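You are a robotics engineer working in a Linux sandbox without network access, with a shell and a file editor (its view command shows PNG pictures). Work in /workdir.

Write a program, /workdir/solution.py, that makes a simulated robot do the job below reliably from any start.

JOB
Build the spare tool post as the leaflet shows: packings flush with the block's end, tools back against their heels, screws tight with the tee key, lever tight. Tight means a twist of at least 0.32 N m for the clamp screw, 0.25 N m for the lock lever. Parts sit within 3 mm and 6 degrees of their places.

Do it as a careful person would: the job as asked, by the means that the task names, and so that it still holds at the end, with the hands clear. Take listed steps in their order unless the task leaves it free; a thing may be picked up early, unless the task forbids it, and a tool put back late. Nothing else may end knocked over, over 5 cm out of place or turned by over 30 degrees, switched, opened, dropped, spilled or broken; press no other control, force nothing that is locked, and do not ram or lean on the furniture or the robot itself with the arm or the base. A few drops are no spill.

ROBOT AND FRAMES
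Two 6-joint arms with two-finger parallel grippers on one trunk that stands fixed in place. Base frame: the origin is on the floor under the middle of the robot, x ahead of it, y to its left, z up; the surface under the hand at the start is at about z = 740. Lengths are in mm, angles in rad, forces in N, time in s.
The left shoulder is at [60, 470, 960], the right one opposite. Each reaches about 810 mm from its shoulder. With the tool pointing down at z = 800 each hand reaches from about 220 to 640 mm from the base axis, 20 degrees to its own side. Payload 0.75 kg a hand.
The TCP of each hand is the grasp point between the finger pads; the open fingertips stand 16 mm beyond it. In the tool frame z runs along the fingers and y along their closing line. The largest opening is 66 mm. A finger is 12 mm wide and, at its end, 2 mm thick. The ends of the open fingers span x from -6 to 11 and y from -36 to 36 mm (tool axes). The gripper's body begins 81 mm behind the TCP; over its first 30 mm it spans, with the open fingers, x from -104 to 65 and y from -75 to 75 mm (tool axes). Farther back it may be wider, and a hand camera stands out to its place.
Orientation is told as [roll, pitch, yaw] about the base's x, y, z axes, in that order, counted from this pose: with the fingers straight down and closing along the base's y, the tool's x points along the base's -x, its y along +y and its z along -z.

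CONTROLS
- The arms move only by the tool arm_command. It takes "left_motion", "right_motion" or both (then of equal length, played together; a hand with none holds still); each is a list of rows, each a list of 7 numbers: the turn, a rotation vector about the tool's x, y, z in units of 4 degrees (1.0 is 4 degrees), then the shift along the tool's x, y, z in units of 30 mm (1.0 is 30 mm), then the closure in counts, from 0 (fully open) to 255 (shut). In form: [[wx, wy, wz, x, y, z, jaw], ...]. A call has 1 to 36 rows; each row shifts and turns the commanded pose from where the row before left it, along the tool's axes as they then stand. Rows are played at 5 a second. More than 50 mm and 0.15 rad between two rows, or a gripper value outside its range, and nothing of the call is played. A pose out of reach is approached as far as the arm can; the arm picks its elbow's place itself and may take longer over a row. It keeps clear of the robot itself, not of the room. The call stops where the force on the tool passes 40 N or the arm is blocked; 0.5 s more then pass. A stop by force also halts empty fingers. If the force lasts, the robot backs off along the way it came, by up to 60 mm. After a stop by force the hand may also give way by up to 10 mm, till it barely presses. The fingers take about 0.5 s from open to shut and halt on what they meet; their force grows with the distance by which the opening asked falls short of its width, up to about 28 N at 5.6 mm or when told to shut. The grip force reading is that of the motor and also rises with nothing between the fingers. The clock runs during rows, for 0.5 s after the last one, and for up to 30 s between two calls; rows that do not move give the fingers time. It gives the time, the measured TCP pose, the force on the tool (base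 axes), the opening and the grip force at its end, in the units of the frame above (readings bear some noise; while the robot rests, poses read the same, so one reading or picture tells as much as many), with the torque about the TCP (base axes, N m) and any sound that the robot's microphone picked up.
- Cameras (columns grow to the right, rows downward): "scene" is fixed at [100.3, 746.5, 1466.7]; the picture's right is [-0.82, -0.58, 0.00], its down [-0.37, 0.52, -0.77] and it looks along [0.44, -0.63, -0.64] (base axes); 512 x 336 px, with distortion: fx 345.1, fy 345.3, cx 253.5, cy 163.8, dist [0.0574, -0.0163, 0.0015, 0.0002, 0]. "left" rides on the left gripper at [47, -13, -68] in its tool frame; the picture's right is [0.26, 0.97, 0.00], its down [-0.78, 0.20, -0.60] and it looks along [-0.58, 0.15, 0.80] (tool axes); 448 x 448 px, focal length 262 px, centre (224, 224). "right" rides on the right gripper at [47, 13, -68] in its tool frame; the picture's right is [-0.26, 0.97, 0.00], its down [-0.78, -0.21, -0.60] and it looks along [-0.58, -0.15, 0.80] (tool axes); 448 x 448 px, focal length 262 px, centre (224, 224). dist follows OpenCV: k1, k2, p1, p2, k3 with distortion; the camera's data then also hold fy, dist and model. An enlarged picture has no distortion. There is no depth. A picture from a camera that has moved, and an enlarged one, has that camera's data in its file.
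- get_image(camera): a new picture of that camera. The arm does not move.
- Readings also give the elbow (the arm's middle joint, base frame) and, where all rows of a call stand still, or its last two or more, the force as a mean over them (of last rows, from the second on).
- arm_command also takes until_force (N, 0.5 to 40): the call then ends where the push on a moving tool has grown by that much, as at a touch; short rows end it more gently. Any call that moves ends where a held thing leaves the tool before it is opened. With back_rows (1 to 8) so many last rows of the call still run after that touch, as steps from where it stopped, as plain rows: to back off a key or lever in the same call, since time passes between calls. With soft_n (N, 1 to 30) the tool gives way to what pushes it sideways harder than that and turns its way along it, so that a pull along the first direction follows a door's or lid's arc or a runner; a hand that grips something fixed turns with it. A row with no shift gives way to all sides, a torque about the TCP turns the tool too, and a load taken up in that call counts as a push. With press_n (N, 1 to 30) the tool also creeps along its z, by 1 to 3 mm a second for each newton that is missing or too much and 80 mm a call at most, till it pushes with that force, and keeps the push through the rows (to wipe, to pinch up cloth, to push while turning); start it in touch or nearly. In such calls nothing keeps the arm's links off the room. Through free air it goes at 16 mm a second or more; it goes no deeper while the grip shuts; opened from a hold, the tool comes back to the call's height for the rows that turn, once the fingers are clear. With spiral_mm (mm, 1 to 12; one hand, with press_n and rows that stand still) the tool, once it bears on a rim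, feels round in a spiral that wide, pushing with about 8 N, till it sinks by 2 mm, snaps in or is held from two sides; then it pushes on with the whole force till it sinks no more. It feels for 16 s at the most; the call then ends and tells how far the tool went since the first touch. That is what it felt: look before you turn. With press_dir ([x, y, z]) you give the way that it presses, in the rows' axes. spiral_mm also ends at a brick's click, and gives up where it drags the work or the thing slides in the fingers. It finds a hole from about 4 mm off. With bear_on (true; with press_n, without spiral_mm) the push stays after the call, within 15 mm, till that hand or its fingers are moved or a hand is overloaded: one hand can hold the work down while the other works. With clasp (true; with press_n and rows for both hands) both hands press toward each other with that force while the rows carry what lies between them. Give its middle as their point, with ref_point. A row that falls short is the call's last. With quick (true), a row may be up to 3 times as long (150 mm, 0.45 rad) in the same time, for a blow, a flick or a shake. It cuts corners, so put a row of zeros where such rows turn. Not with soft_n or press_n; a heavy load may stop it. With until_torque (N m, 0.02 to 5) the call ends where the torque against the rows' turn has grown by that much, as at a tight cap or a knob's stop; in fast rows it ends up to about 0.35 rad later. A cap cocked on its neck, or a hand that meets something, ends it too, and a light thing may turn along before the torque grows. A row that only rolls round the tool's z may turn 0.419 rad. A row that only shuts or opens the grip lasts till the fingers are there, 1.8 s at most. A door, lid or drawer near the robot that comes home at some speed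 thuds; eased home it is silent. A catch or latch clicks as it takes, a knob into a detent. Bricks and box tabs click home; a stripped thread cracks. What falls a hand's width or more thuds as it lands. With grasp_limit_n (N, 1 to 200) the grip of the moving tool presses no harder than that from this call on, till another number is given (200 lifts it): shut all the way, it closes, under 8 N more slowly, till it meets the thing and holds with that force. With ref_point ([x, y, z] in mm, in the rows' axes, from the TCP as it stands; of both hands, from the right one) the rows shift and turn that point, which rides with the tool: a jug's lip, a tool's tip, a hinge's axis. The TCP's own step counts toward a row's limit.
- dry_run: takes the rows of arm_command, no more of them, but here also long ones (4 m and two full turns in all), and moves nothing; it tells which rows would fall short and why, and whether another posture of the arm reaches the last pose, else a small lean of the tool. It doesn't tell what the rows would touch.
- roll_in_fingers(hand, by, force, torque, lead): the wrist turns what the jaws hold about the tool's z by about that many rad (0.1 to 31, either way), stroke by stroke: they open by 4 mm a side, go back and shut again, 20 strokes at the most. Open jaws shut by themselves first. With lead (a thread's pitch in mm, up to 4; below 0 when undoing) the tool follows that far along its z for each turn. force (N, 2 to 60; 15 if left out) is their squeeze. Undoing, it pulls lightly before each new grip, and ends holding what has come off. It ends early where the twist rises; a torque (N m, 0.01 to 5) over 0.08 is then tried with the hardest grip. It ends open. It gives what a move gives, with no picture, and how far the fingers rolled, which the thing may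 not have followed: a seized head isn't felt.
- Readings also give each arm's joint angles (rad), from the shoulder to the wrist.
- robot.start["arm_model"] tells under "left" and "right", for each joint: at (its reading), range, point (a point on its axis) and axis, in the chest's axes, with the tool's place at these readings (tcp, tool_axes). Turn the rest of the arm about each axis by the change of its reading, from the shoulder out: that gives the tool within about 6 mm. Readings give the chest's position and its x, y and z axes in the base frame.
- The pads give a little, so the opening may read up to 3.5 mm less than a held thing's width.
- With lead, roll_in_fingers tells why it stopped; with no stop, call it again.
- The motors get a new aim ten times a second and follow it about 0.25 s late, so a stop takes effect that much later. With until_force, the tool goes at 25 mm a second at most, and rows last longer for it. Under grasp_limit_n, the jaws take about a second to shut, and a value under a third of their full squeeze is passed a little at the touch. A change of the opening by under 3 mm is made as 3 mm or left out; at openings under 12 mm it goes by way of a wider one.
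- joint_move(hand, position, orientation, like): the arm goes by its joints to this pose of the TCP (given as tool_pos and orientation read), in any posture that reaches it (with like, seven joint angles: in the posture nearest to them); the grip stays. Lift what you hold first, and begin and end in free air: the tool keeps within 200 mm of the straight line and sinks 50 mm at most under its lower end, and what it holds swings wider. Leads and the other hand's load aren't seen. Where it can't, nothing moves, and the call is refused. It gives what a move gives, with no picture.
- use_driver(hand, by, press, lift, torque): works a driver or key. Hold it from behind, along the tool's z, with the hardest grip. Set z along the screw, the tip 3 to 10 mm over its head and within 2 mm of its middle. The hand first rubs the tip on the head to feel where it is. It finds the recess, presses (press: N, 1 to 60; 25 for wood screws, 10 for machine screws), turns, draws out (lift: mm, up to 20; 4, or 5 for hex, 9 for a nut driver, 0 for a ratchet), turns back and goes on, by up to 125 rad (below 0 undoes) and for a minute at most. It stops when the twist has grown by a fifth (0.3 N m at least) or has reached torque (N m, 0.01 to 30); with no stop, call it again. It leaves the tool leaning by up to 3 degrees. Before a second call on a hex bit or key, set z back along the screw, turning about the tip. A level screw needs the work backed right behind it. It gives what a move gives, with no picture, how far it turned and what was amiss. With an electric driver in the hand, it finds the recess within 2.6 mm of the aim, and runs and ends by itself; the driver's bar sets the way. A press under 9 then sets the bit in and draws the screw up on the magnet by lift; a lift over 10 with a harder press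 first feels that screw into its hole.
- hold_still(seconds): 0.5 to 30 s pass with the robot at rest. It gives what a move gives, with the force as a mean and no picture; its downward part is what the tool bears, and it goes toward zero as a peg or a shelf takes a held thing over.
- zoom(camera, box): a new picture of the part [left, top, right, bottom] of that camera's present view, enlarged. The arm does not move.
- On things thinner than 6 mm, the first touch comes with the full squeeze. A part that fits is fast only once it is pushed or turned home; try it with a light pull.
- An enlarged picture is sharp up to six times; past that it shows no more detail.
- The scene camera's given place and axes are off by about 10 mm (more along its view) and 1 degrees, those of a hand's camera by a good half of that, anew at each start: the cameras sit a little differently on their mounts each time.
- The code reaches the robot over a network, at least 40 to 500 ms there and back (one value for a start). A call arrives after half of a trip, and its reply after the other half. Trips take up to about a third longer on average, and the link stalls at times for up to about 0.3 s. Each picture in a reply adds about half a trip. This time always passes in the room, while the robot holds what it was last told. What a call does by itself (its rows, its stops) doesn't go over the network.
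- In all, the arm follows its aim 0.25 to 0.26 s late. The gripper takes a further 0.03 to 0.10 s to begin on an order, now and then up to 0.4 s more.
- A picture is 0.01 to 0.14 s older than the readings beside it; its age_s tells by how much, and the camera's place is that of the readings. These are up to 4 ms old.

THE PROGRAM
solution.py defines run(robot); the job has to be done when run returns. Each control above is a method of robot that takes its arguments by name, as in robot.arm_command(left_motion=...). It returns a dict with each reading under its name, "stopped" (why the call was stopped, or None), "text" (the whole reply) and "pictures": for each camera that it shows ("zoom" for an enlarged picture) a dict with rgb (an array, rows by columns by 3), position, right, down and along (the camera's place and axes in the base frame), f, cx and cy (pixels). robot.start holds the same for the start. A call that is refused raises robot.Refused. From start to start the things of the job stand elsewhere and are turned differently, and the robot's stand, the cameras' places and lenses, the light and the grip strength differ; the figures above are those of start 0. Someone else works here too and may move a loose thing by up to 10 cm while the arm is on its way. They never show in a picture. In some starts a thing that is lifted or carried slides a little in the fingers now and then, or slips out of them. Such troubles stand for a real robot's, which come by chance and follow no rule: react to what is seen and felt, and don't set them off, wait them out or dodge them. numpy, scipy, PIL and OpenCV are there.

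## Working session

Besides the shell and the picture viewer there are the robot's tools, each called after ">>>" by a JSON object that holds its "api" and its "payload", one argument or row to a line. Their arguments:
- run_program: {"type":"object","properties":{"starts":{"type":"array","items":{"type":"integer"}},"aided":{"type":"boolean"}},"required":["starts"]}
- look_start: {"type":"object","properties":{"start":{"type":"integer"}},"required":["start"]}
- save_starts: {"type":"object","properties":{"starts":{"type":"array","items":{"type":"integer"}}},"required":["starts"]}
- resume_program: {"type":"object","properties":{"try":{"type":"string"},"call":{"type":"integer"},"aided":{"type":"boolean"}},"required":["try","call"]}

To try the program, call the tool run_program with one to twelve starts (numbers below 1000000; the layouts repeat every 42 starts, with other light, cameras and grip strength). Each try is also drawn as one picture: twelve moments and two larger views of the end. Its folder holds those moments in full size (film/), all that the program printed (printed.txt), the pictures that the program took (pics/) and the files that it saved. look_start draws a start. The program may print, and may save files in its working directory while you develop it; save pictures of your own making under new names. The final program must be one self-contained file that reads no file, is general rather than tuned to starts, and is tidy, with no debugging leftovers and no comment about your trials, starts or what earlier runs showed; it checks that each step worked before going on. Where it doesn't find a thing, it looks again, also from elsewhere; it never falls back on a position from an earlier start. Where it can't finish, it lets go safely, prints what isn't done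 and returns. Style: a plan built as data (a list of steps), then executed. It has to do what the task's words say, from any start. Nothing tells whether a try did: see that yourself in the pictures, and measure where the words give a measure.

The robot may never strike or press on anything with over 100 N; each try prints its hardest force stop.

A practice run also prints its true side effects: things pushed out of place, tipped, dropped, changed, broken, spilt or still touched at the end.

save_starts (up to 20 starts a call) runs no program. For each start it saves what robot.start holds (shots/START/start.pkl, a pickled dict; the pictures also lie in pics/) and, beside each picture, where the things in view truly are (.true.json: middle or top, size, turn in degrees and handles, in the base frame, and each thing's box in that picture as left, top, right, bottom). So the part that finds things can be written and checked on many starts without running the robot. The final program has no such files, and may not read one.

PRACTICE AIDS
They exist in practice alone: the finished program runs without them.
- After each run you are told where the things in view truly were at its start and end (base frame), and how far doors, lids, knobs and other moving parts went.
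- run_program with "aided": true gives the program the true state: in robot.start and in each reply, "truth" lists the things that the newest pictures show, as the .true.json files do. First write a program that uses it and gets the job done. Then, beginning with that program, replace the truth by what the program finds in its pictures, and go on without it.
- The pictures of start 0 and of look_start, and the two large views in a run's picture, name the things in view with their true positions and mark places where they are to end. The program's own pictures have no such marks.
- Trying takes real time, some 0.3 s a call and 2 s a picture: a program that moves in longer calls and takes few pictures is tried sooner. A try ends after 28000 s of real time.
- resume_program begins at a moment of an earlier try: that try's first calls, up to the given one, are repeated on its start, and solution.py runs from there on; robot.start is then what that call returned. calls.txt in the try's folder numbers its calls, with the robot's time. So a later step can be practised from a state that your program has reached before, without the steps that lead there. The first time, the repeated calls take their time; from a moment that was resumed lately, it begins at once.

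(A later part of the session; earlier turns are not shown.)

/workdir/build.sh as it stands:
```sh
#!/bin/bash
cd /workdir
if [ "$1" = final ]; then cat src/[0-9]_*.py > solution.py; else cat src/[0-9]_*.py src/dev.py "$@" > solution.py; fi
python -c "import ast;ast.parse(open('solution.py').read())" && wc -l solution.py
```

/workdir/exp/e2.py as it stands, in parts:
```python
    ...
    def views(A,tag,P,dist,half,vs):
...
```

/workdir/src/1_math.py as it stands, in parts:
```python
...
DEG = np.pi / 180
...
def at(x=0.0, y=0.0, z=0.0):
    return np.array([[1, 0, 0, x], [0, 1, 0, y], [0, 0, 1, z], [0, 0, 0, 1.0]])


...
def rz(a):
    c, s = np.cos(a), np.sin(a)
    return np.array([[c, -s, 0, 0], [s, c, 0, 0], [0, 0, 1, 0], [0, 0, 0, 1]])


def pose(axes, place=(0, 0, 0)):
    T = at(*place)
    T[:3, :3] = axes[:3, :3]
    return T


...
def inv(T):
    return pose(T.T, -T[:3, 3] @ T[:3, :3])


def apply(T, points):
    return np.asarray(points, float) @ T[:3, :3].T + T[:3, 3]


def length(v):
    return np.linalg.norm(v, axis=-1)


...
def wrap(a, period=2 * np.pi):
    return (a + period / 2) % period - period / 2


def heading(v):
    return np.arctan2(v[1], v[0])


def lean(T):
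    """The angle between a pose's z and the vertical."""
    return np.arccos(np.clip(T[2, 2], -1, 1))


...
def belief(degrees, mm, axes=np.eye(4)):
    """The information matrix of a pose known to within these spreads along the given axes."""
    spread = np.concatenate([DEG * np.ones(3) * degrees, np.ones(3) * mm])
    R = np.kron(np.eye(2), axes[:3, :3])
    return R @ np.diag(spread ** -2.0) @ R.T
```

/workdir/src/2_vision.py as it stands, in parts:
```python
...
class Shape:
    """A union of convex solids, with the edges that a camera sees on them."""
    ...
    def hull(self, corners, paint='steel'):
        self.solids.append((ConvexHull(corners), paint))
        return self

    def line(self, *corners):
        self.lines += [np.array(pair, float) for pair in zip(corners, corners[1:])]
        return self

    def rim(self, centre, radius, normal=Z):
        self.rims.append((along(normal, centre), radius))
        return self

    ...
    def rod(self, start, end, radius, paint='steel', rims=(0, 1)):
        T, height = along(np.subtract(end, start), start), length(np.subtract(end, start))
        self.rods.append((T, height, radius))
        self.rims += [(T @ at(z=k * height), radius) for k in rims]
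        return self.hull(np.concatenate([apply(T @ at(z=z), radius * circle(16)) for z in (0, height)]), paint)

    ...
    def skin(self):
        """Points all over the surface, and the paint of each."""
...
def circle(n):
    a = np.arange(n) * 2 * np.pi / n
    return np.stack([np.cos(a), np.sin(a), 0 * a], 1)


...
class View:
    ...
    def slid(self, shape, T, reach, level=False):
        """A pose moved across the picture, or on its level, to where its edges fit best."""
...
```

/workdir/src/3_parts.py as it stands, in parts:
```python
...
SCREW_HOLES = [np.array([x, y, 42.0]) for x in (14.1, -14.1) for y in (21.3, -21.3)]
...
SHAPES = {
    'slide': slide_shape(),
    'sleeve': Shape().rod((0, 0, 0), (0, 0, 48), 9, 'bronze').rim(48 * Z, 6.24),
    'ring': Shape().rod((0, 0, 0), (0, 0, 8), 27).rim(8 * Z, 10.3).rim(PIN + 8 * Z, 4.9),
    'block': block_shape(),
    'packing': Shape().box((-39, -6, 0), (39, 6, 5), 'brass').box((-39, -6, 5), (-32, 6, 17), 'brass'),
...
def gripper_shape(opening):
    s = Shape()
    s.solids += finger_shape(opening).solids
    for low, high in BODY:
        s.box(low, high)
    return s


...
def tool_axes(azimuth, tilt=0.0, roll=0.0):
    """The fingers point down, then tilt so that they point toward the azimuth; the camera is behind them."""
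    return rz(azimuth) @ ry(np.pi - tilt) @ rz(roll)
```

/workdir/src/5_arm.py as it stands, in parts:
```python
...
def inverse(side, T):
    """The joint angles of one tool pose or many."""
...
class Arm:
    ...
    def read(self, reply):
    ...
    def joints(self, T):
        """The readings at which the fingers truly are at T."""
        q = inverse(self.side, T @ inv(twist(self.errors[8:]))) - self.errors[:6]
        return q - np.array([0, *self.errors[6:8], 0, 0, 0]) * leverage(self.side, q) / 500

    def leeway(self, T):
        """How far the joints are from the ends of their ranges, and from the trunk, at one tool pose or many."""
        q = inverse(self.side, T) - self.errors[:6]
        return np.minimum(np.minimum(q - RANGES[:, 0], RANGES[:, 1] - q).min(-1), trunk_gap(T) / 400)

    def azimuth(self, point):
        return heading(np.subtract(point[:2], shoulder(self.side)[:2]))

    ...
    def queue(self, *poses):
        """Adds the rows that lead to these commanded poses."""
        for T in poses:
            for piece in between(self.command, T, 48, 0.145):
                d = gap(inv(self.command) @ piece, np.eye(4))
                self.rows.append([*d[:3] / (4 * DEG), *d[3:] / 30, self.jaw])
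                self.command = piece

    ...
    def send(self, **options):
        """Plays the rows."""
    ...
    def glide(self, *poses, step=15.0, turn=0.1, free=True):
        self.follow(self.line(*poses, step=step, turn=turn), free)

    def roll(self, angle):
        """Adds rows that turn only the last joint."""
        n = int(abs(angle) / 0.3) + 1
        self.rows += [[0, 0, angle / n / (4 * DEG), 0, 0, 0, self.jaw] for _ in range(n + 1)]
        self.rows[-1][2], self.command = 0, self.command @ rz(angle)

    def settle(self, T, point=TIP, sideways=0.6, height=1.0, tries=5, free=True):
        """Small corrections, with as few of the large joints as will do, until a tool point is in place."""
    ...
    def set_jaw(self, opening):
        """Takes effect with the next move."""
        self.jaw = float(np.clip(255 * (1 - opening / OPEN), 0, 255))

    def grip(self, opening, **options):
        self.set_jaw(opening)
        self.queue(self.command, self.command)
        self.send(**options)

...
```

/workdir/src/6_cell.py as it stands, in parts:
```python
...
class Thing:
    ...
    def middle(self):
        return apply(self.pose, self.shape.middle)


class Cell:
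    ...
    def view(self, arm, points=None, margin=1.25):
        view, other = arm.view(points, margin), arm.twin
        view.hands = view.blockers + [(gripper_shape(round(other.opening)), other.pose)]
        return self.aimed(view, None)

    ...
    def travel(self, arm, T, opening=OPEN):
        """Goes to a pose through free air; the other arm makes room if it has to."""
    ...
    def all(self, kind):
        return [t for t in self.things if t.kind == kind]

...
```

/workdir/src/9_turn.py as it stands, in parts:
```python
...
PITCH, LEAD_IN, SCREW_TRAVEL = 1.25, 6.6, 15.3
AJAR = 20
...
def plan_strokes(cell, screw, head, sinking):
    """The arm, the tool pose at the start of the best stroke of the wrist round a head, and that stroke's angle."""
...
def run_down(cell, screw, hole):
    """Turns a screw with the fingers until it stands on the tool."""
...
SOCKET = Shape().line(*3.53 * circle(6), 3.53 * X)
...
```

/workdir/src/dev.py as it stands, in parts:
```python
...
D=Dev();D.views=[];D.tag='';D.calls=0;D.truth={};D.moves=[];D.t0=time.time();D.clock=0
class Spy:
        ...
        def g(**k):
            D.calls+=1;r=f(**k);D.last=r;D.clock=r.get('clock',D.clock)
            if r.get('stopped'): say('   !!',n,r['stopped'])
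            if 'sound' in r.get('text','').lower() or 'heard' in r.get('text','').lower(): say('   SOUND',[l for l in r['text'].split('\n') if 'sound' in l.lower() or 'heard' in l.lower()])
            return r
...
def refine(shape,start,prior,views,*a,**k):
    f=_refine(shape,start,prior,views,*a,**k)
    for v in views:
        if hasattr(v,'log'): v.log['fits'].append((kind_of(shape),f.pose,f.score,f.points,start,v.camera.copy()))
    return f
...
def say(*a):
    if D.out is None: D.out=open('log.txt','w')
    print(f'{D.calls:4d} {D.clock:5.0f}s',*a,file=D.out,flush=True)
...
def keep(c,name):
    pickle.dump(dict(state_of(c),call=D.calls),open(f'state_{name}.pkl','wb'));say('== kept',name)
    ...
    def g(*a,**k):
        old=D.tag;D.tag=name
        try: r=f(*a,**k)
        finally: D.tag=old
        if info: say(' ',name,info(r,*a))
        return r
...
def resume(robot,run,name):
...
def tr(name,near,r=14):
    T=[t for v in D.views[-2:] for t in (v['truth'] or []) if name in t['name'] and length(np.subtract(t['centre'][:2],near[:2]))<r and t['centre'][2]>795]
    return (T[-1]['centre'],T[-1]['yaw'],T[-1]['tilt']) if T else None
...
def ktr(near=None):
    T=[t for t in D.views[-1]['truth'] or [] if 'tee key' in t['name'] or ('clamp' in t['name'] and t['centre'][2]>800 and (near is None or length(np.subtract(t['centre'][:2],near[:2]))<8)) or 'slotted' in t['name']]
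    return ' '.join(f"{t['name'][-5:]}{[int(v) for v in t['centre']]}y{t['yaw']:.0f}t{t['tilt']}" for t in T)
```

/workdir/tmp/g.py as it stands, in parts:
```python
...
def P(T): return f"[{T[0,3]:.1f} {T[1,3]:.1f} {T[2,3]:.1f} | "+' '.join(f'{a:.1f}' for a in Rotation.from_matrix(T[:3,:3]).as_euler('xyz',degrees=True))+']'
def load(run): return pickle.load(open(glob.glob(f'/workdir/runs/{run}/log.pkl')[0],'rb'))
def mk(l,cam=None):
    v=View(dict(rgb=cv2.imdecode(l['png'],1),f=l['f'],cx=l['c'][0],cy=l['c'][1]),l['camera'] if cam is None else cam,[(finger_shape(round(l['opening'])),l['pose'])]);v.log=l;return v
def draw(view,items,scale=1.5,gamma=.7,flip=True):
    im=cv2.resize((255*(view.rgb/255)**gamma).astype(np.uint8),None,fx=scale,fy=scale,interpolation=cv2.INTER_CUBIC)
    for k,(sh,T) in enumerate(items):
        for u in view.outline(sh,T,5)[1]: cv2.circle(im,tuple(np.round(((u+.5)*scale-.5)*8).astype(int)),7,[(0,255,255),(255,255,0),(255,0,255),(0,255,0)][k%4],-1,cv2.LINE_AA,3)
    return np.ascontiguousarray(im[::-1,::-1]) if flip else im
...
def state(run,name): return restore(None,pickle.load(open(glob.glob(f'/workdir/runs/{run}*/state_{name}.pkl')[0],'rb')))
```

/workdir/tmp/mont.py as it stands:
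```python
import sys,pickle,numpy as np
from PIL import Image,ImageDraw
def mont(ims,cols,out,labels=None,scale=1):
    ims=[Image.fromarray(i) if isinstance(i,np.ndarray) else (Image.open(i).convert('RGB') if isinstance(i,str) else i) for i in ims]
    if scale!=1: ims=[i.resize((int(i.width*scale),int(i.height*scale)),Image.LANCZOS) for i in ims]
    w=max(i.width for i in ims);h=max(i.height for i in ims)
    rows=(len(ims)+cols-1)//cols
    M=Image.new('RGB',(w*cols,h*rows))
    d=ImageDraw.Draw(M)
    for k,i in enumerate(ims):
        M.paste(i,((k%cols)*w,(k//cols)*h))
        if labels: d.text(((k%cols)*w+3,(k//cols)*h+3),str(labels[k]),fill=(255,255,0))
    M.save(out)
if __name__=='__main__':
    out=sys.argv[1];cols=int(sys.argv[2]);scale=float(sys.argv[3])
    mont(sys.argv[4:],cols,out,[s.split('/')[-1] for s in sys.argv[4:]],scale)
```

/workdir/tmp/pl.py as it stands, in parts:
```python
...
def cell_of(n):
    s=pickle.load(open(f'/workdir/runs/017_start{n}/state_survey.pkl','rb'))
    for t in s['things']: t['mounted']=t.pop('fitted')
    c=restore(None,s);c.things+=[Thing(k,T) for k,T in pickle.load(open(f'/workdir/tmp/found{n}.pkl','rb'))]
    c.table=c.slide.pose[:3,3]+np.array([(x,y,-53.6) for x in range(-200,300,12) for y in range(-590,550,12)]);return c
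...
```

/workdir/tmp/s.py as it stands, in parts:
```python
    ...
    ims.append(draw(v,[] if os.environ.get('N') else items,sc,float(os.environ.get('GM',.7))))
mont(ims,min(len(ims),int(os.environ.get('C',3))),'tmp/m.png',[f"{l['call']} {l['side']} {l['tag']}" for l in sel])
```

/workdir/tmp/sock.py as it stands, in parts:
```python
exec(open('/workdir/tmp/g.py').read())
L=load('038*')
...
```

```bash
cd /workdir && cat > tmp/reach.py <<'EOF'
exec(open('/workdir/tmp/g.py').read())
c=state('047','stands')
for a in c.arms: a.errors[:]=0
S={}
for n in range(12):
    s=pickle.load(open(f'/workdir/runs/017_start{n}/state_survey.pkl','rb'));S[n]=s['things'][0]['pose']
    key=[T for k,T in pickle.load(open(f'/workdir/tmp/found{n}.pkl','rb')) if k=='key']
    print(n,P(S[n]),P(key[0]) if key else None)
A=np.arange(-90,91,5)*DEG
def span(arm,p,tilt,depth=2):
    T=np.array([at(*p)@tool_axes(arm.azimuth(p)+a,tilt*DEG)@at(-2.9,0,-depth) for a in A])
    q=inverse(arm.side,T);ok=(arm.leeway(T)>.05)&(q[:,2]>.8)
    best=(0,0,0);i=0
    for i in range(len(A)):
        j=i
        while j<len(A) and ok[j] and (j==i or abs(q[j]-q[j-1]).max()<.3): j+=1
        if j-i>best[0]: best=(j-i,A[i]/DEG,A[j-1]/DEG)
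    return best
for x in (410,485,560):
  for y in (-70,30,130):
    for arm in c.arms:
        print(x,y,arm.side[0],' '.join(f"t{t}:{span(arm,np.array([x,y,912]),t)[1]:.0f}..{span(arm,np.array([x,y,912]),t)[2]:.0f}" for t in (30,40,50,60,70,80,90)))
EOF
python tmp/reach.py
```

```text
0 [554.7 31.6 793.5 | 0.0 0.0 0.3] [685.5 -358.2 745.4 | 0.0 0.4 -64.9]
1 [506.2 -23.6 793.6 | 0.0 0.0 -0.1] [515.5 -402.1 745.8 | 0.1 -0.3 -96.0]
2 [461.7 82.0 793.5 | 0.0 0.0 -0.2] [636.4 -299.1 745.5 | -0.0 0.1 -96.9]
3 [513.3 129.4 793.5 | 0.0 0.0 -0.1] [683.9 -248.6 745.7 | 0.0 -0.1 92.8]
4 [506.6 130.5 793.6 | 0.0 0.0 -0.1] [697.7 -167.4 745.6 | -0.1 -0.4 115.1]
5 [512.3 -17.2 793.6 | 0.0 0.0 0.5] [624.1 -404.4 745.4 | 0.1 -0.1 68.0]
6 [460.5 31.5 793.7 | 0.0 0.0 -0.2] [582.7 -303.1 745.5 | 0.2 0.0 118.2]
7 [504.7 -71.4 793.6 | 0.0 0.0 -0.5] [588.0 -440.4 745.4 | -0.2 0.1 -65.6]
8 [455.7 79.5 793.6 | 0.0 0.0 -0.4] [547.9 -321.7 745.4 | 0.2 -0.2 114.3]
9 [511.1 -67.0 793.6 | 0.0 0.0 0.3] [663.9 -494.8 745.3 | -0.1 -0.1 69.1]
10 [460.4 37.9 793.5 | 0.0 0.0 0.8] [543.6 -312.2 745.7 | 0.0 0.0 72.4]
11 [408.3 29.5 793.6 | 0.0 0.0 -0.3] [524.1 -369.4 746.0 | 0.2 -0.1 -57.5]
410 -70 l t30:-30..30 t40:-45..45 t50:-55..-10 t60:-55..-15 t70:-60..-10 t80:-60..-10 t90:-55..-15
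410 -70 r t30:-90..90 t40:-90..-5 t50:-90..-15 t60:-90..-10 t70:-90..-10 t80:-90..-15 t90:-85..-20
410 30 l t30:-85..85 t40:-85..85 t50:-85..-15 t60:-85..-10 t70:-85..-10 t80:-80..-15 t90:-80..-20
410 30 r t30:-55..55 t40:-65..65 t50:-65..-10 t60:-70..-15 t70:-70..-10 t80:-70..-10 t90:-65..-15
410 130 l t30:-90..90 t40:-90..-10 t50:-90..-15 t60:-90..-10 t70:-90..-10 t80:-90..-20 t90:-90..-25
410 130 r t30:0..0 t40:-5..5 t50:-30..30 t60:-40..-15 t70:-45..-10 t80:-45..-10 t90:-40..-10
485 -70 l t30:0..0 t40:-15..15 t50:-35..35 t60:-40..-15 t70:-45..-10 t80:-45..-10 t90:-45..-10
485 -70 r t30:-70..70 t40:-75..75 t50:-75..-15 t60:-75..-10 t70:-75..-10 t80:-75..-15 t90:-70..-15
485 30 l t30:-55..55 t40:-60..60 t50:-65..-10 t60:-70..-15 t70:-70..-10 t80:-70..-10 t90:-65..-15
485 30 r t30:-15..15 t40:-40..40 t50:-50..-5 t60:-55..-15 t70:-55..-10 t80:-55..-10 t90:-55..-15
485 130 l t30:-90..90 t40:-90..90 t50:-90..-15 t60:-90..-10 t70:-90..-10 t80:-85..-15 t90:-85..-20
485 130 r t30:0..0 t40:0..0 t50:0..0 t60:-20..-10 t70:-25..-15 t80:-30..-10 t90:-25..-10
560 -70 l t30:0..0 t40:0..0 t50:0..0 t60:-20..-10 t70:-25..-15 t80:-30..-10 t90:-25..-10
560 -70 r t30:-35..35 t40:-50..50 t50:-55..-10 t60:-60..-15 t70:-60..-10 t80:-60..-10 t90:-55..-15
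560 30 l t30:0..0 t40:-35..35 t50:-45..-5 t60:-50..-15 t70:-50..-10 t80:-55..-10 t90:-50..-10
560 30 r t30:0..0 t40:0..0 t50:-25..25 t60:-35..-10 t70:-40..-10 t80:-40..-10 t90:-35..-10
560 130 l t30:-60..60 t40:-65..65 t50:-70..-10 t60:-70..-15 t70:-70..-10 t80:-70..-10 t90:-65..-15
560 130 r t30:0..0 t40:0..0 t50:0..0 t60:0..0 t70:0..0 t80:0..0 t90:0..0
```

```bash
cd /workdir && cat > tmp/r2.py <<'EOF'
exec(open('/workdir/tmp/g.py').read())
import json
sk=gripper_shape(14).skin[0];sh=SHAPES['slide'].skin[0]
for depth in (2,7):
  for h in (25,30,35,40,45,50):
    out=[]
    for t in (35,40,45,50,55,60,65,70):
        p=apply(at(z=h)@tool_axes(0,t*DEG)@at(-2.9,0,-depth),sk)
        r=length(p[:,:2]);d=np.hypot(np.maximum(r-36.5,0),np.maximum(np.maximum(89.5-p[:,2],p[:,2]-106),0)).min()
        # stud: top 96.7, screw top seated 56.7+8=64.7, tip at 60
        q=p+[0,0,60];r=length(q[:,:2]);e=np.hypot(np.maximum(abs(r-25.5)-4.8,0),np.maximum(q[:,2]-96.7,0)).min()
        out.append(f't{t}:{d:3.0f}/{e:3.0f}')
    print(depth,h,' '.join(out))
s=pickle.load(open('/workdir/shots/0/start.pkl','rb'));print([j['range'] for j in s['arm_model']['left']['joints']] if 'joints' in s['arm_model']['left'] else s['arm_model']['left'])
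EOF
python tmp/r2.py
```

```text
2 25 t35:  0/  0 t40:  0/  0 t45:  0/  0 t50:  2/  0 t55:  7/  0 t60: 12/  0 t65: 16/  0 t70: 21/  0
2 30 t35:  0/  0 t40:  0/  0 t45:  0/  0 t50:  0/  0 t55:  3/  0 t60:  7/  0 t65: 11/  0 t70: 16/  0
2 35 t35:  0/  0 t40:  0/  0 t45:  0/  0 t50:  0/  0 t55:  0/  0 t60:  2/  0 t65:  7/  0 t70: 12/  0
2 40 t35:  0/  3 t40:  0/  2 t45:  0/  1 t50:  0/  1 t55:  0/  0 t60:  0/  0 t65:  3/  0 t70:  7/  0
2 45 t35:  0/  5 t40:  0/  5 t45:  0/  5 t50:  0/  5 t55:  0/  5 t60:  0/  4 t65:  0/  3 t70:  2/  2
2 50 t35:  0/  7 t40:  0/  8 t45:  0/  8 t50:  0/  8 t55:  0/  8 t60:  0/  8 t65:  0/  7 t70:  0/  7
7 25 t35:  0/  0 t40:  0/  0 t45:  0/  0 t50:  1/  0 t55:  6/  0 t60: 11/  0 t65: 16/  0 t70: 21/  0
7 30 t35:  0/  0 t40:  0/  0 t45:  0/  0 t50:  0/  0 t55:  1/  0 t60:  7/  0 t65: 12/  0 t70: 16/  0
7 35 t35:  0/  1 t40:  0/  1 t45:  0/  0 t50:  0/  0 t55:  0/  0 t60:  2/  0 t65:  7/  0 t70: 12/  0
7 40 t35:  0/  5 t40:  0/  4 t45:  0/  3 t50:  0/  2 t55:  0/  2 t60:  0/  1 t65:  3/  0 t70:  7/  0
7 45 t35:  0/  8 t40:  0/  8 t45:  0/  7 t50:  0/  7 t55:  0/  6 t60:  0/  5 t65:  0/  4 t70:  4/  4
7 50 t35:  0/ 12 t40:  0/ 11 t45:  0/ 11 t50:  0/ 11 t55:  0/ 11 t60:  0/ 10 t65:  0/  9 t70:  0/  8
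{'at': [0.86376, 0.05096, 0.0, 1.34652, -0.00035, 1.75423, 0.86307], 'range': [[-3.05433, 3.05433], [-1.81514, 1.22173], [0.0, 0.0], [0.03491, 3.10669], [-3.05433, 3.05433], [-1.8326, 2.19911], [-3.05433, 3.05433]], 'point': [[60.0, 470.0, -48.0], [60.0, 470.0, 0.0], [60.0, 470.0, 0.0], [108.5, 413.2, 296.6], [236.5, 263.4, 331.1], [300.5, 188.5, 348.4], [299.8, 189.3, 243.6]], 'axis': [[0.0, 0.0, -1.0], [0.7603, 0.6495, 0.0], [0.0, 0.0, 0.0], [0.7603, 0.6495, 0.0], [-0.6398, 0.7489, -0.1726], [0.7603, 0.6496, 0.0004], [0.0062, -0.0078, 1.0]], 'slides': [False, False, False, False, False, False, False], 'tcp': [299.3, 190.1, 148.6], 'tool_axes': [[-1.0, -0.0001, 0.0054], [0.0, 1.0, 0.0078], [-0.0054, 0.0078, -1.0]]}
```

```bash
cd /workdir && cat tmp/tt.py; python tmp/tt.py 038 | cut -c1-200 | awk 'NR%2==1' | head -60; ./L 038 | grep -E "strokes|ran|kept" | cut -c1-170
```

```text
exec(open('/workdir/tmp/g.py').read())
L=load(sys.argv[1]+'*');prev=None
for l in L:
    T=l['truth'] or []
    b=[t for t in T if 'tool block' in t['name']]
    if not b: continue
    b=b[0];B=at(*b['centre'])@rz((wrap((b['yaw']-90)*DEG,np.pi)))
    row=[]
    for n in ('packing','lathe tool'):
        for t in sorted([t for t in T if n in t['name'] and 'rest' not in t['name'] and length(np.subtract(t['centre'],b['centre']))<45],key=lambda t:-t['centre'][1]):
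            row.append(apply(inv(B),t['centre'])[:2].round(0).astype(int).tolist())
    if len(row)==4 and row!=prev: print(l['call'],b['centre'],b['yaw'],row);prev=row
423 [560.0, 30.0, 823.0] 91.0 [[-13, 21], [14, -21], [4, 21], [-2, -22]]
493 [560.0, 29.0, 823.0] 86.0 [[-13, 21], [15, -21], [4, 21], [-2, -21]]
636 [560.0, 29.0, 823.0] 86.0 [[-13, 22], [15, -21], [3, 22], [-2, -21]]
695 [560.0, 31.0, 823.0] 94.0 [[-13, 22], [16, -21], [5, 22], [-1, -22]]
895 [560.0, 31.0, 823.0] 91.0 [[-9, 20], [16, -21], [8, 20], [0, -22]]
989 [560.0, 29.0, 823.0] 87.0 [[-8, 21], [16, -21], [9, 21], [0, -21]]
1034 [559.0, 31.0, 823.0] 92.0 [[-8, 20], [16, -22], [9, 21], [0, -22]]
1078 [560.0, 30.0, 823.0] 88.0 [[-9, 21], [15, -21], [7, 21], [-1, -22]]
1107 [560.0, 31.0, 823.0] 93.0 [[-9, 20], [15, -22], [7, 21], [-1, -21]]
 474 1077s == kept in0
 474 1077s strokes left 30 140 [0.61 0.85 0.93 0.29 0.85 2.28]
 494 1130s ran 6.42 ([576.0, 49.0, 850.0], -40.0, 0) ([560.0, 29.0, 823.0], 86.0, 0)
 494 1130s strokes left 30 90 [ 0.61 0.88 0.89 0.3 0.88 -0.52]
 547 1291s ran 1.12 ([576.0, 49.0, 845.0], -115.0, 0) ([560.0, 29.0, 823.0], 86.0, 0)
 547 1291s strokes left 30 50 [0.62 0.88 0.92 0.29 0.85 2.27]
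 597 1412s ran 0.8 ([576.0, 49.0, 844.0], 129.0, 0) ([560.0, 29.0, 823.0], 86.0, 0)
 597 1412s strokes left 30 40 [0.62 0.87 0.92 0.29 0.85 2.27]
 637 1511s ran 0.68 ([576.0, 49.0, 844.0], 128.0, 0) ([560.0, 29.0, 823.0], 86.0, 0)
 637 1511s == kept down0
 677 1602s == kept in1
 677 1602s strokes right 40 120 [ 0.73 0.89 0.93 0.06 0.62 -1.05]
 696 1649s ran 7.54 ([576.0, 11.0, 851.0], 129.0, 0) ([560.0, 31.0, 823.0], 94.0, 0)
 696 1649s strokes right 45 80 [ 0.64 0.92 0.92 0.59 0.63 -1.29]
 755 1807s ran 2.94 ([575.0, 10.0, 847.0], -123.0, 0) ([560.0, 31.0, 823.0], 93.0, 0)
 755 1807s strokes right 45 20 [ 0.74 0.87 1.03 0.04 0.45 -2.78]
 896 2143s ran -1.0 ([575.0, 10.0, 844.0], -58.0, 0) ([560.0, 31.0, 823.0], 91.0, 0)
 896 2143s == kept down1
 947 2271s == kept in2
 947 2271s strokes left 20 140 [ 0.7 0.87 0.85 0.04 1.05 -0.34]
 990 2404s ran 2.68 ([548.0, 51.0, 846.0], 3.0, 0) ([560.0, 29.0, 823.0], 87.0, 0)
 990 2404s strokes left 25 140 [0.65 0.83 0.98 0.23 0.91 2.31]
1021 2505s ran 0.73 ([548.0, 51.0, 844.0], -180.0, 0) ([560.0, 29.0, 823.0], 86.0, 0)
1021 2505s strokes left 25 140 [ 0.7 0.81 1.01 0.04 0.86 -0.34]
1035 2546s ran 0.89 ([545.0, 51.0, 844.0], -174.0, 0) ([559.0, 31.0, 823.0], 92.0, 0)
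1035 2546s strokes left 20 140 [0.71 0.86 0.89 0.02 1.01 2.81]
1060 2620s ran 0.82 ([545.0, 51.0, 844.0], -176.0, 0) ([560.0, 31.0, 823.0], 91.0, 0)
1060 2620s strokes left 20 140 [0.71 0.86 0.89 0.02 1.01 2.81]
1079 2681s ran 0.85 ([546.0, 51.0, 844.0], -179.0, 0) ([560.0, 30.0, 823.0], 88.0, 0)
1079 2681s strokes left 20 140 [ 0.7 0.88 0.86 0.04 1.03 -0.34]
1096 2723s ran 0.93 ([545.0, 51.0, 844.0], -175.0, 0) ([559.0, 31.0, 823.0], 92.0, 0)
1096 2723s strokes left 20 140 [ 0.71 0.87 0.87 0.04 1.03 -0.34]
1108 2752s ran -1.48 ([544.0, 51.0, 844.0], -174.0, 0) ([560.0, 31.0, 823.0], 93.0, 0)
1108 2752s == kept down2
1155 2860s == kept in3
1155 2860s strokes right 35 140 [ 0.84 0.91 0.86 -0.27 0.83 -2.21]
```

```bash
cd /workdir && cat > tmp/r2.py <<'EOF'
exec(open('/workdir/tmp/g.py').read())
sk=gripper_shape(16).skin[0]
for depth in (0,4):
  for h in (45,50,55,60,65):
    out=[]
    for t in (70,75,80,85,90):
        p=apply(at(z=h)@tool_axes(0,t*DEG)@at(-2.9,0,-depth),sk)
        r=length(p[:,:2]);d=np.hypot(np.maximum(r-50,0),np.maximum(np.maximum(89.5-5-p[:,2],p[:,2]-106),0)).min()
        q=p+[0,0,60];r=length(q[:,:2]);e=np.hypot(np.maximum(abs(r-25.5)-4.8,0),np.maximum(q[:,2]-96.7,0)).min()
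        f=np.hypot(np.maximum(r-58,0),np.maximum(q[:,2]-74,0)).min()
        g=np.hypot(np.maximum(r-95,0),np.maximum(q[:,2]-36,0)).min()
        out.append(f't{t}:{d:3.0f}/{e:3.0f}/{f:3.0f}/{g:3.0f}')
    print(depth,h,' '.join(out))
EOF
python tmp/r2.py
```

```text
0 45 t70:  0/  2/ 18/ 31 t75:  0/  1/ 14/ 24 t80:  3/  0/ 10/ 18 t85:  7/  0/  7/ 12 t90: 12/  0/  4/  6
0 50 t70:  0/  6/ 20/ 36 t75:  0/  6/ 15/ 29 t80:  0/  5/ 11/ 23 t85:  2/  2/  7/ 17 t90:  7/  0/  4/ 11
0 55 t70:  0/  9/ 22/ 41 t75:  0/ 10/ 17/ 34 t80:  0/ 10/ 12/ 28 t85:  0/  7/  8/ 22 t90:  2/  5/  4/ 16
0 60 t70:  0/ 14/ 23/ 46 t75:  0/ 15/ 18/ 39 t80:  0/ 15/ 13/ 33 t85:  0/ 12/  8/ 27 t90:  0/  9/  4/ 21
0 65 t70:  0/ 19/ 25/ 51 t75:  0/ 20/ 19/ 44 t80:  0/ 19/ 14/ 38 t85:  0/ 16/  9/ 32 t90:  0/ 12/  4/ 26
4 45 t70:  0/  3/ 22/ 32 t75:  0/  2/ 18/ 25 t80:  3/  1/ 14/ 18 t85:  7/  0/  9/ 12 t90: 12/  0/  5/  6
4 50 t70:  0/  8/ 24/ 37 t75:  0/  7/ 19/ 30 t80:  0/  6/ 15/ 23 t85:  2/  3/ 11/ 17 t90:  7/  1/  8/ 11
4 55 t70:  0/ 12/ 26/ 42 t75:  0/ 12/ 21/ 35 t80:  0/ 10/ 16/ 28 t85:  0/  8/ 12/ 22 t90:  2/  5/  8/ 16
4 60 t70:  0/ 16/ 27/ 47 t75:  0/ 17/ 22/ 40 t80:  0/ 15/ 17/ 33 t85:  0/ 13/ 12/ 27 t90:  0/ 10/  8/ 21
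4 65 t70:  0/ 21/ 29/ 52 t75:  0/ 22/ 23/ 45 t80:  0/ 20/ 18/ 38 t85:  0/ 18/ 13/ 32 t90:  0/ 15/  8/ 26
```

```bash
cd /workdir && cat exp/x9.py && cat >> src/dev.py <<'EOF'
def parts():
    T=D.views[-1]['truth'] or [];b=[t for t in T if 'tool block' in t['name']]
    if not b: return None
    b=b[0];B=at(*b['centre'])@rz((wrap((b['yaw']-90)*DEG,np.pi)));row=[]
    for n in ('packing','lathe tool'):
        for t in sorted([t for t in T if n in t['name'] and 'rest' not in t['name'] and length(np.subtract(t['centre'],b['centre']))<45],key=lambda t:-t['centre'][1]):
            row.append(apply(inv(B),t['centre'])[:2].round(1).tolist())
    return b['yaw'],b['tilt'],row
EOF
cat > exp/x15.py <<'EOF'
FORCE=4
def twirl(cell, screw, head, sinking, more):
    arm, T, span = plan_strokes(cell, screw, head, sinking)
    say('   strokes', arm.side, round(180 - lean(T) / DEG), round(span / DEG), arm.joints(T))
    cell.travel(arm, T @ rz(span / 2) @ at(z=-40), AJAR)
    arm.glide(T @ rz(span / 2) @ at(z=-8), step=8)
    arm.settle(T @ rz(span / 2), 12.5 * Z, 0.7, 1.0)
    arm.roll(-span / 2)
    arm.send()
    for k,sunk in enumerate(np.arange(0, sinking + more, 0.8 * span * PITCH / (2 * np.pi))):
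        arm.settle(at(z=-min(sunk, sinking)) @ T, 12.5 * Z, 0.9, 1.0, tries=2)
        try:
            for opening, angle in ((0, span), (AJAR, -span)):
                arm.set_jaw(opening)
                arm.queue(arm.command)
                arm.roll(angle)
                if opening==0 and (k<3 or k%15==0):
                    arm.send(grasp_limit_n=FORCE);cell.view(arm);say(k,'shut',arm.opening,arm.reply[arm.side+'_grasp_force'],ktr(head),parts())
            arm.send(grasp_limit_n=FORCE)
        except Slip:
            arm.grip(AJAR)
            break
    arm.glide(arm.pose @ at(z=-40), free=False)
    return arm
def experiment(robot):
    c=resume(robot,'038_start0','in1')
    s=[t for t in c.all('screw') if t.mounted];s=min(s,key=lambda t:t.middle[1])
    run_down(c,s,SCREW_HOLES[1]);say(parts())
    keep(c,'down1')
EOF
./build.sh exp/x15.py
```

```text
def experiment(robot):
    c=resume(robot,'029_start0','tools')
    for k,h in enumerate(SCREW_HOLES):
        s=insert_screw(c,h);keep(c,f'in{k}')
        run_down(c,s,h);keep(c,f'down{k}')
1880 solution.py
```

>>> {"api": "resume_program", "payload": {
  "try": "038_start0",
  "call": 677,
  "aided": true
}}

```text
start 0: the program ran to its end; ended at 2259 s after 275 calls; force stops 0; side effects: none; picture: runs/048_start0/film.png
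truly, at the start (base frame, mm): bronze pivot sleeve middle [442.0, 23.0, 764.0], turned 88.0 degrees; seating ring middle [723.0, 318.0, 744.0], turned 32.0 degrees; slotted tool block middle [529.0, 233.0, 761.0], turned 90.0 degrees; heeled packing middle [431.0, 447.0, 748.0], turned -113.0 degrees; green lathe tool middle [679.0, 426.0, 746.0], turned -100.0 degrees; heeled packing middle [402.0, 303.0, 748.0], turned 177.0 degrees; green lathe tool middle [540.0, 388.0, 746.0], turned -107.0 degrees; tall post collar middle [542.0, -382.0, 754.0], turned 34.0 degrees; brass thrust washer middle [659.0, -107.0, 762.0], turned -126.0 degrees; clamp screw middle [412.0, -49.0, 745.0], turned -64.0 degrees; clamp screw middle [546.0, -171.0, 745.0], turned -115.0 degrees; clamp screw middle [367.0, -268.0, 745.0], turned 87.0 degrees; clamp screw middle [370.0, -354.0, 745.0], turned 96.0 degrees; lock lever middle [650.0, -264.0, 751.0], turned -16.0 degrees; screw block middle [450.0, -280.0, 751.0], turned -90.0 degrees; washer peg middle [659.0, -107.0, 752.0], turned -126.0 degrees
truly, at the end (base frame, mm): bronze pivot sleeve middle [560.0, 30.0, 818.0], turned 124.0 degrees; seating ring middle [560.0, 30.0, 798.0], turned -91.0 degrees; slotted tool block middle [560.0, 30.0, 823.0], turned 90.0 degrees; heeled packing middle [574.0, 9.0, 820.0], turned 91.0 degrees; green lathe tool middle [558.0, 9.0, 823.0], turned 90.0 degrees; heeled packing middle [548.0, 51.0, 820.0], turned -91.0 degrees; green lathe tool middle [565.0, 51.0, 823.0], turned -90.0 degrees; tall post collar middle [542.0, -382.0, 754.0], turned 34.0 degrees; brass thrust washer middle [659.0, -107.0, 762.0], turned -126.0 degrees; clamp screw middle [574.0, 9.0, 844.0], turned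 -59.0 degrees; clamp screw middle [575.0, 51.0, 844.0], turned 132.0 degrees; clamp screw middle [367.0, -268.0, 745.0], turned 87.0 degrees; clamp screw middle [370.0, -354.0, 745.0], turned 96.0 degrees; lock lever middle [650.0, -264.0, 751.0], turned -16.0 degrees; washer peg middle [659.0, -107.0, 752.0], turned -126.0 degrees; screw block middle [450.0, -280.0, 751.0], turned -90.0 degrees
```

```bash
cd /workdir && ./L 048
```

```text
/workdir/runs/048_start0
 677 0s strokes right 40 120 [ 0.73 0.89 0.93 0.06 0.62 -1.05]
 684 1625s 0 shut 14.1 4.7 block[560, 30, 823]y88t0 screw[574, 8, 852]y-144t0 (88.0, 0, [[-12.8, 21.6], [14.8, -21.5], [4.3, 21.2], [-1.2, -22.1]])
 688 1634s 1 shut 14.2 4.1 block[560, 30, 823]y88t0 screw[574, 8, 851]y159t0 (88.0, 0, [[-12.8, 21.6], [14.8, -21.5], [4.3, 21.2], [-1.2, -22.1]])
 693 1644s 2 shut 14.1 4.5 block[560, 30, 823]y89t0 screw[574, 9, 851]y97t0 (89.0, 0, [[-12.4, 21.8], [15.4, -21.7], [3.6, 21.1], [-0.6, -22.0]])
 703 1671s !! arm_command stopped in row 6 (right hand): the held thing left the tool; the commanded pose is now the measured one
 708 1679s ran 6.86 ([574.0, 9.0, 851.0], -48.0, 0) ([560.0, 30.0, 823.0], 89.0, 0)
 708 1679s strokes right 40 70 [ 0.73 0.9 0.91 0.06 0.62 -0.36]
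 717 1697s 0 shut 13.9 6.1 block[560, 30, 823]y89t0 screw[574, 9, 851]y-87t0 (89.0, 0, [[-12.4, 21.8], [15.4, -21.7], [3.6, 21.1], [-0.6, -22.0]])
 722 1707s 1 shut 14.4 3.3 block[561, 30, 823]y90t0 screw[574, 9, 850]y-138t0 (90.0, 0, [[-13.0, 22.0], [14.0, -21.0], [3.0, 21.0], [-2.0, -22.0]])
 727 1717s 2 shut 14.8 3.1 block[560, 30, 823]y89t0 screw[574, 8, 850]y179t0 (89.0, 0, [[-12.4, 21.8], [15.4, -21.7], [3.6, 21.1], [-0.6, -22.0]])
 743 1758s !! arm_command stopped in row 5 (right hand): the held thing left the tool; the commanded pose is now the measured one
 748 1766s ran 5.96 ([574.0, 8.0, 850.0], 51.0, 0) ([560.0, 29.0, 823.0], 89.0, 0)
 748 1766s strokes right 40 40 [ 0.74 0.9 0.92 0.05 0.61 -2.78]
 756 1786s 0 shut 14.1 5.5 block[560, 30, 823]y89t0 screw[574, 8, 850]y22t0 (89.0, 0, [[-12.4, 21.8], [14.4, -21.8], [3.6, 21.1], [-1.6, -22.0]])
 759 1791s 1 shut 14.4 3.8 block[560, 30, 823]y89t0 screw[574, 8, 850]y3t0 (89.0, 0, [[-12.4, 21.8], [14.4, -21.8], [3.6, 21.1], [-1.6, -22.0]])
 764 1800s 2 shut 14.1 5.6 block[560, 30, 823]y89t0 screw[574, 9, 849]y-32t0 (89.0, 0, [[-12.4, 21.8], [14.4, -20.8], [3.6, 21.1], [-1.6, -21.0]])
 801 1888s 15 shut 14.8 5.3 block[560, 29, 823]y87t0 screw[573, 7, 849]y76t0 (87.0, 0, [[-12.1, 21.4], [15.1, -21.2], [3.9, 21.2], [-0.9, -21.1]])
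 842 1987s 30 shut 15.0 4.2 block[560, 29, 823]y86t0 screw[573, 7, 848]y135t0 (86.0, 0, [[-12.5, 21.2], [14.4, -20.0], [3.5, 21.3], [-1.5, -21.2]])
 871 2065s ran 2.59 ([573.0, 7.0, 847.0], -159.0, 0) ([560.0, 29.0, 823.0], 87.0, 0)
 871 2065s strokes right 40 40 [ 0.74 0.9 0.93 0.05 0.6 -2.78]
 877 2078s 0 shut 14.6 4.6 block[560, 29, 823]y87t0 screw[573, 8, 846]y167t0 (87.0, 0, [[-12.1, 21.4], [14.1, -20.3], [3.9, 21.2], [-1.9, -20.1]])
 880 2083s 1 shut 14.1 4.5 block[560, 29, 823]y87t0 screw[573, 8, 846]y142t0 (87.0, 0, [[-12.1, 21.4], [14.1, -20.3], [3.9, 21.2], [-1.9, -20.1]])
 883 2088s 2 shut 14.6 3.4 block[560, 29, 823]y87t0 screw[573, 8, 846]y117t0 (87.0, 0, [[-12.1, 21.4], [14.1, -20.3], [3.9, 21.2], [-1.9, -20.1]])
 912 2161s 15 shut 14.2 3.5 block[560, 30, 823]y88t0 screw[573, 8, 845]y-168t0 (88.0, 0, [[-12.7, 20.6], [14.7, -20.5], [4.3, 20.2], [-1.3, -21.1]])
 945 2244s 30 shut 14.6 3.3 block[560, 30, 823]y90t0 screw[574, 9, 844]y-58t0 (90.0, 0, [[-12.0, 21.0], [15.0, -20.0], [5.0, 21.0], [-1.0, -21.0]])
 952 2258s ran 0.46 ([574.0, 9.0, 844.0], -59.0, 0) ([560.0, 30.0, 823.0], 90.0, 0)
 952 2258s (90.0, 0, [[-12.0, 21.0], [14.0, -21.0], [5.0, 21.0], [-2.0, -21.0]])
 952 2258s == kept down1
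 952 2258s real 714 cpu 8
```

```bash
cd /workdir && cat > tmp/tip.py <<'EOF'
exec(open('/workdir/tmp/g.py').read())
c=state('044','key');T=c.T;s=[t for t in c.all('screw') if t.mounted][0];key=c.arms[0].held
hexagon=3.46*circle(6)
TIPS=Shape().line(*hexagon,hexagon[0]).hull(np.concatenate([hexagon,hexagon+60*Z]))
for p in hexagon: TIPS.line(p,p+12*Z)
HEAD=Shape().rod(-8*Z,0*Z,6.5,'dark').rim(0*Z,3.7)
ims=[]
for l in load('045*')[:1]+load('046*')[:-1]:
    v=mk(l);tr={t['name'][-5:]:t for t in l['truth'] if t['centre'][2]>840}
    v.blockers=[(SHAPES['slide'],c.slide.pose)]
    H=at(*T[:3,3]);H=v.slid(HEAD,H,40,level=True)
    h=refine(HEAD,H,belief(.1,(2,2,.1)),[v],(10,7,5,3,2,1.3,1));top=h.pose[:3,3]
    fits=[refine(SOCKET,at(*top)@rz(a*DEG),belief((.1,.1,5),(.3,.3,.1)),[v],(5,3,2,1.3,1)) for a in range(0,60,10)]
    f=max(fits,key=lambda f:f.score)
    K=v.slid(TIPS,at(*top)@rz(tr['e key']['yaw']*DEG),50,level=True)
    k=refine(TIPS,K,belief((1,1,2),(2,2,.1)),[v],(7,5,3,2,1.3,1))
    print(l['call'],round(h.score,2),top,'yaw err',round(wrap(heading(f.pose[:3,0])/DEG-tr['screw']['yaw']-30,60),1),[round(f.score,2) for f in fits],'tip',round(k.score,2),k.pose[:3,3]-top,np.subtract(tr['e key']['centre'],tr['screw']['centre']),tr['e key']['tilt'])
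    im=draw(v,[(HEAD,h.pose),(SOCKET,f.pose),(TIPS,k.pose)],1.2);ims.append(im[130:400,170:440])
mont(ims,6,'tmp/m.png')
EOF
python tmp/tip.py
```

```text
516 0.62 [569.54  54.86 866.38] yaw err -3.3 [np.float64(0.42), np.float64(0.41), np.float64(0.38), np.float64(0.53), np.float64(0.61), np.float64(0.54)] tip 0.37 [ 2.38 19.22  0.  ] [-1.  0. 71.] 0
522 0.49 [569.53  55.45 866.38] yaw err 26.6 [np.float64(0.36), np.float64(0.37), np.float64(0.32), np.float64(0.28), np.float64(0.28), np.float64(0.34)] tip 0.74 [-0.54 -3.23 -0.  ] [ 0. -1. 63.] 1
530 0.54 [568.9   55.18 866.39] yaw err 25.3 [np.float64(0.33), np.float64(0.43), np.float64(0.35), np.float64(0.33), np.float64(0.31), np.float64(0.33)] tip 0.81 [-0.3  -0.53  0.  ] [ 1.  0. 66.] 1
538 0.59 [568.74  55.63 866.34] yaw err 25.9 [np.float64(0.34), np.float64(0.4), np.float64(0.35), np.float64(0.25), np.float64(0.27), np.float64(0.36)] tip 0.74 [-0.44 -2.2  -0.01] [ 1.  0. 63.] 1
546 0.47 [567.74  56.9  866.35] yaw err 3.5 [np.float64(0.32), np.float64(0.25), np.float64(0.19), np.float64(0.2), np.float64(0.24), np.float64(0.34)] tip 0.83 [ 2.95 -3.58  0.03] [ 3. -3. 68.] 0
554 0.53 [567.75  57.16 866.33] yaw err 12.3 [np.float64(0.42), np.float64(0.33), np.float64(0.32), np.float64(0.23), np.float64(0.31), np.float64(0.35)] tip 0.79 [ 4.28 -0.85  0.03] [ 4. -1. 68.] 0
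562 0.52 [567.71  56.93 866.34] yaw err 24.0 [np.float64(0.33), np.float64(0.39), np.float64(0.37), np.float64(0.21), np.float64(0.27), np.float64(0.3)] tip 0.81 [-0.18 -0.5   0.01] [ 1.  0. 63.] 1
570 0.5 [567.5   57.13 866.34] yaw err 14.1 [np.float64(0.25), np.float64(0.15), np.float64(0.23), np.float64(0.16), np.float64(0.25), np.float64(0.24)] tip 0.81 [ 1.84 -2.82  0.03] [ 1. -3. 68.] 0
578 0.49 [567.55  57.2  866.34] yaw err 3.3 [np.float64(0.35), np.float64(0.25), np.float64(0.23), np.float64(0.23), np.float64(0.26), np.float64(0.35)] tip 0.76 [ 3.56 -2.49  0.04] [ 3. -4. 68.] 1
586 0.55 [567.57  57.28 866.33] yaw err -5.6 [np.float64(0.42), np.float64(0.44), np.float64(0.4), np.float64(0.34), np.float64(0.48), np.float64(0.45)] tip 0.52 [10.59 21.58  0.  ] [ 5. -3. 68.] 0
594 0.43 [567.65  57.36 866.34] yaw err 3.4 [np.float64(0.32), np.float64(0.26), np.float64(0.19), np.float64(0.2), np.float64(0.23), np.float64(0.32)] tip 0.81 [ 3.34 -5.11  0.05] [ 3. -5. 68.] 0
602 0.5 [567.66  57.36 866.33] yaw err 11.9 [np.float64(0.38), np.float64(0.29), np.float64(0.24), np.float64(0.25), np.float64(0.23), np.float64(0.36)] tip 0.81 [ 3.31 -1.8   0.02] [ 3. -3. 68.] 1
611 0.53 [567.61  57.34 866.34] yaw err 2.8 [np.float64(0.28), np.float64(0.23), np.float64(0.15), np.float64(0.2), np.float64(0.25), np.float64(0.32)] tip 0.86 [ 2.34 -2.25  0.03] [ 3. -3. 68.] 1
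616 0.5 [567.49  57.23 866.34] yaw err -27.9 [np.float64(0.3), np.float64(0.34), np.float64(0.36), np.float64(0.23), np.float64(0.24), np.float64(0.29)] tip 0.71 [-0.55 -3.1  -0.  ] [ 1.  0. 63.] 2
625 0.52 [567.58  57.12 866.34] yaw err -23.8 [np.float64(0.35), np.float64(0.4), np.float64(0.42), np.float64(0.34), np.float64(0.36), np.float64(0.32)] tip 0.81 [-0.27 -0.32  0.01] [ 1. -1. 66.] 2
629 0.46 [567.56  57.11 866.33] yaw err -25.3 [np.float64(0.17), np.float64(0.13), np.float64(0.18), np.float64(0.08), np.float64(0.12), np.float64(0.14)] tip 0.8 [-1.23 -2.31  0.02] [ 1. -2. 68.] 2
```

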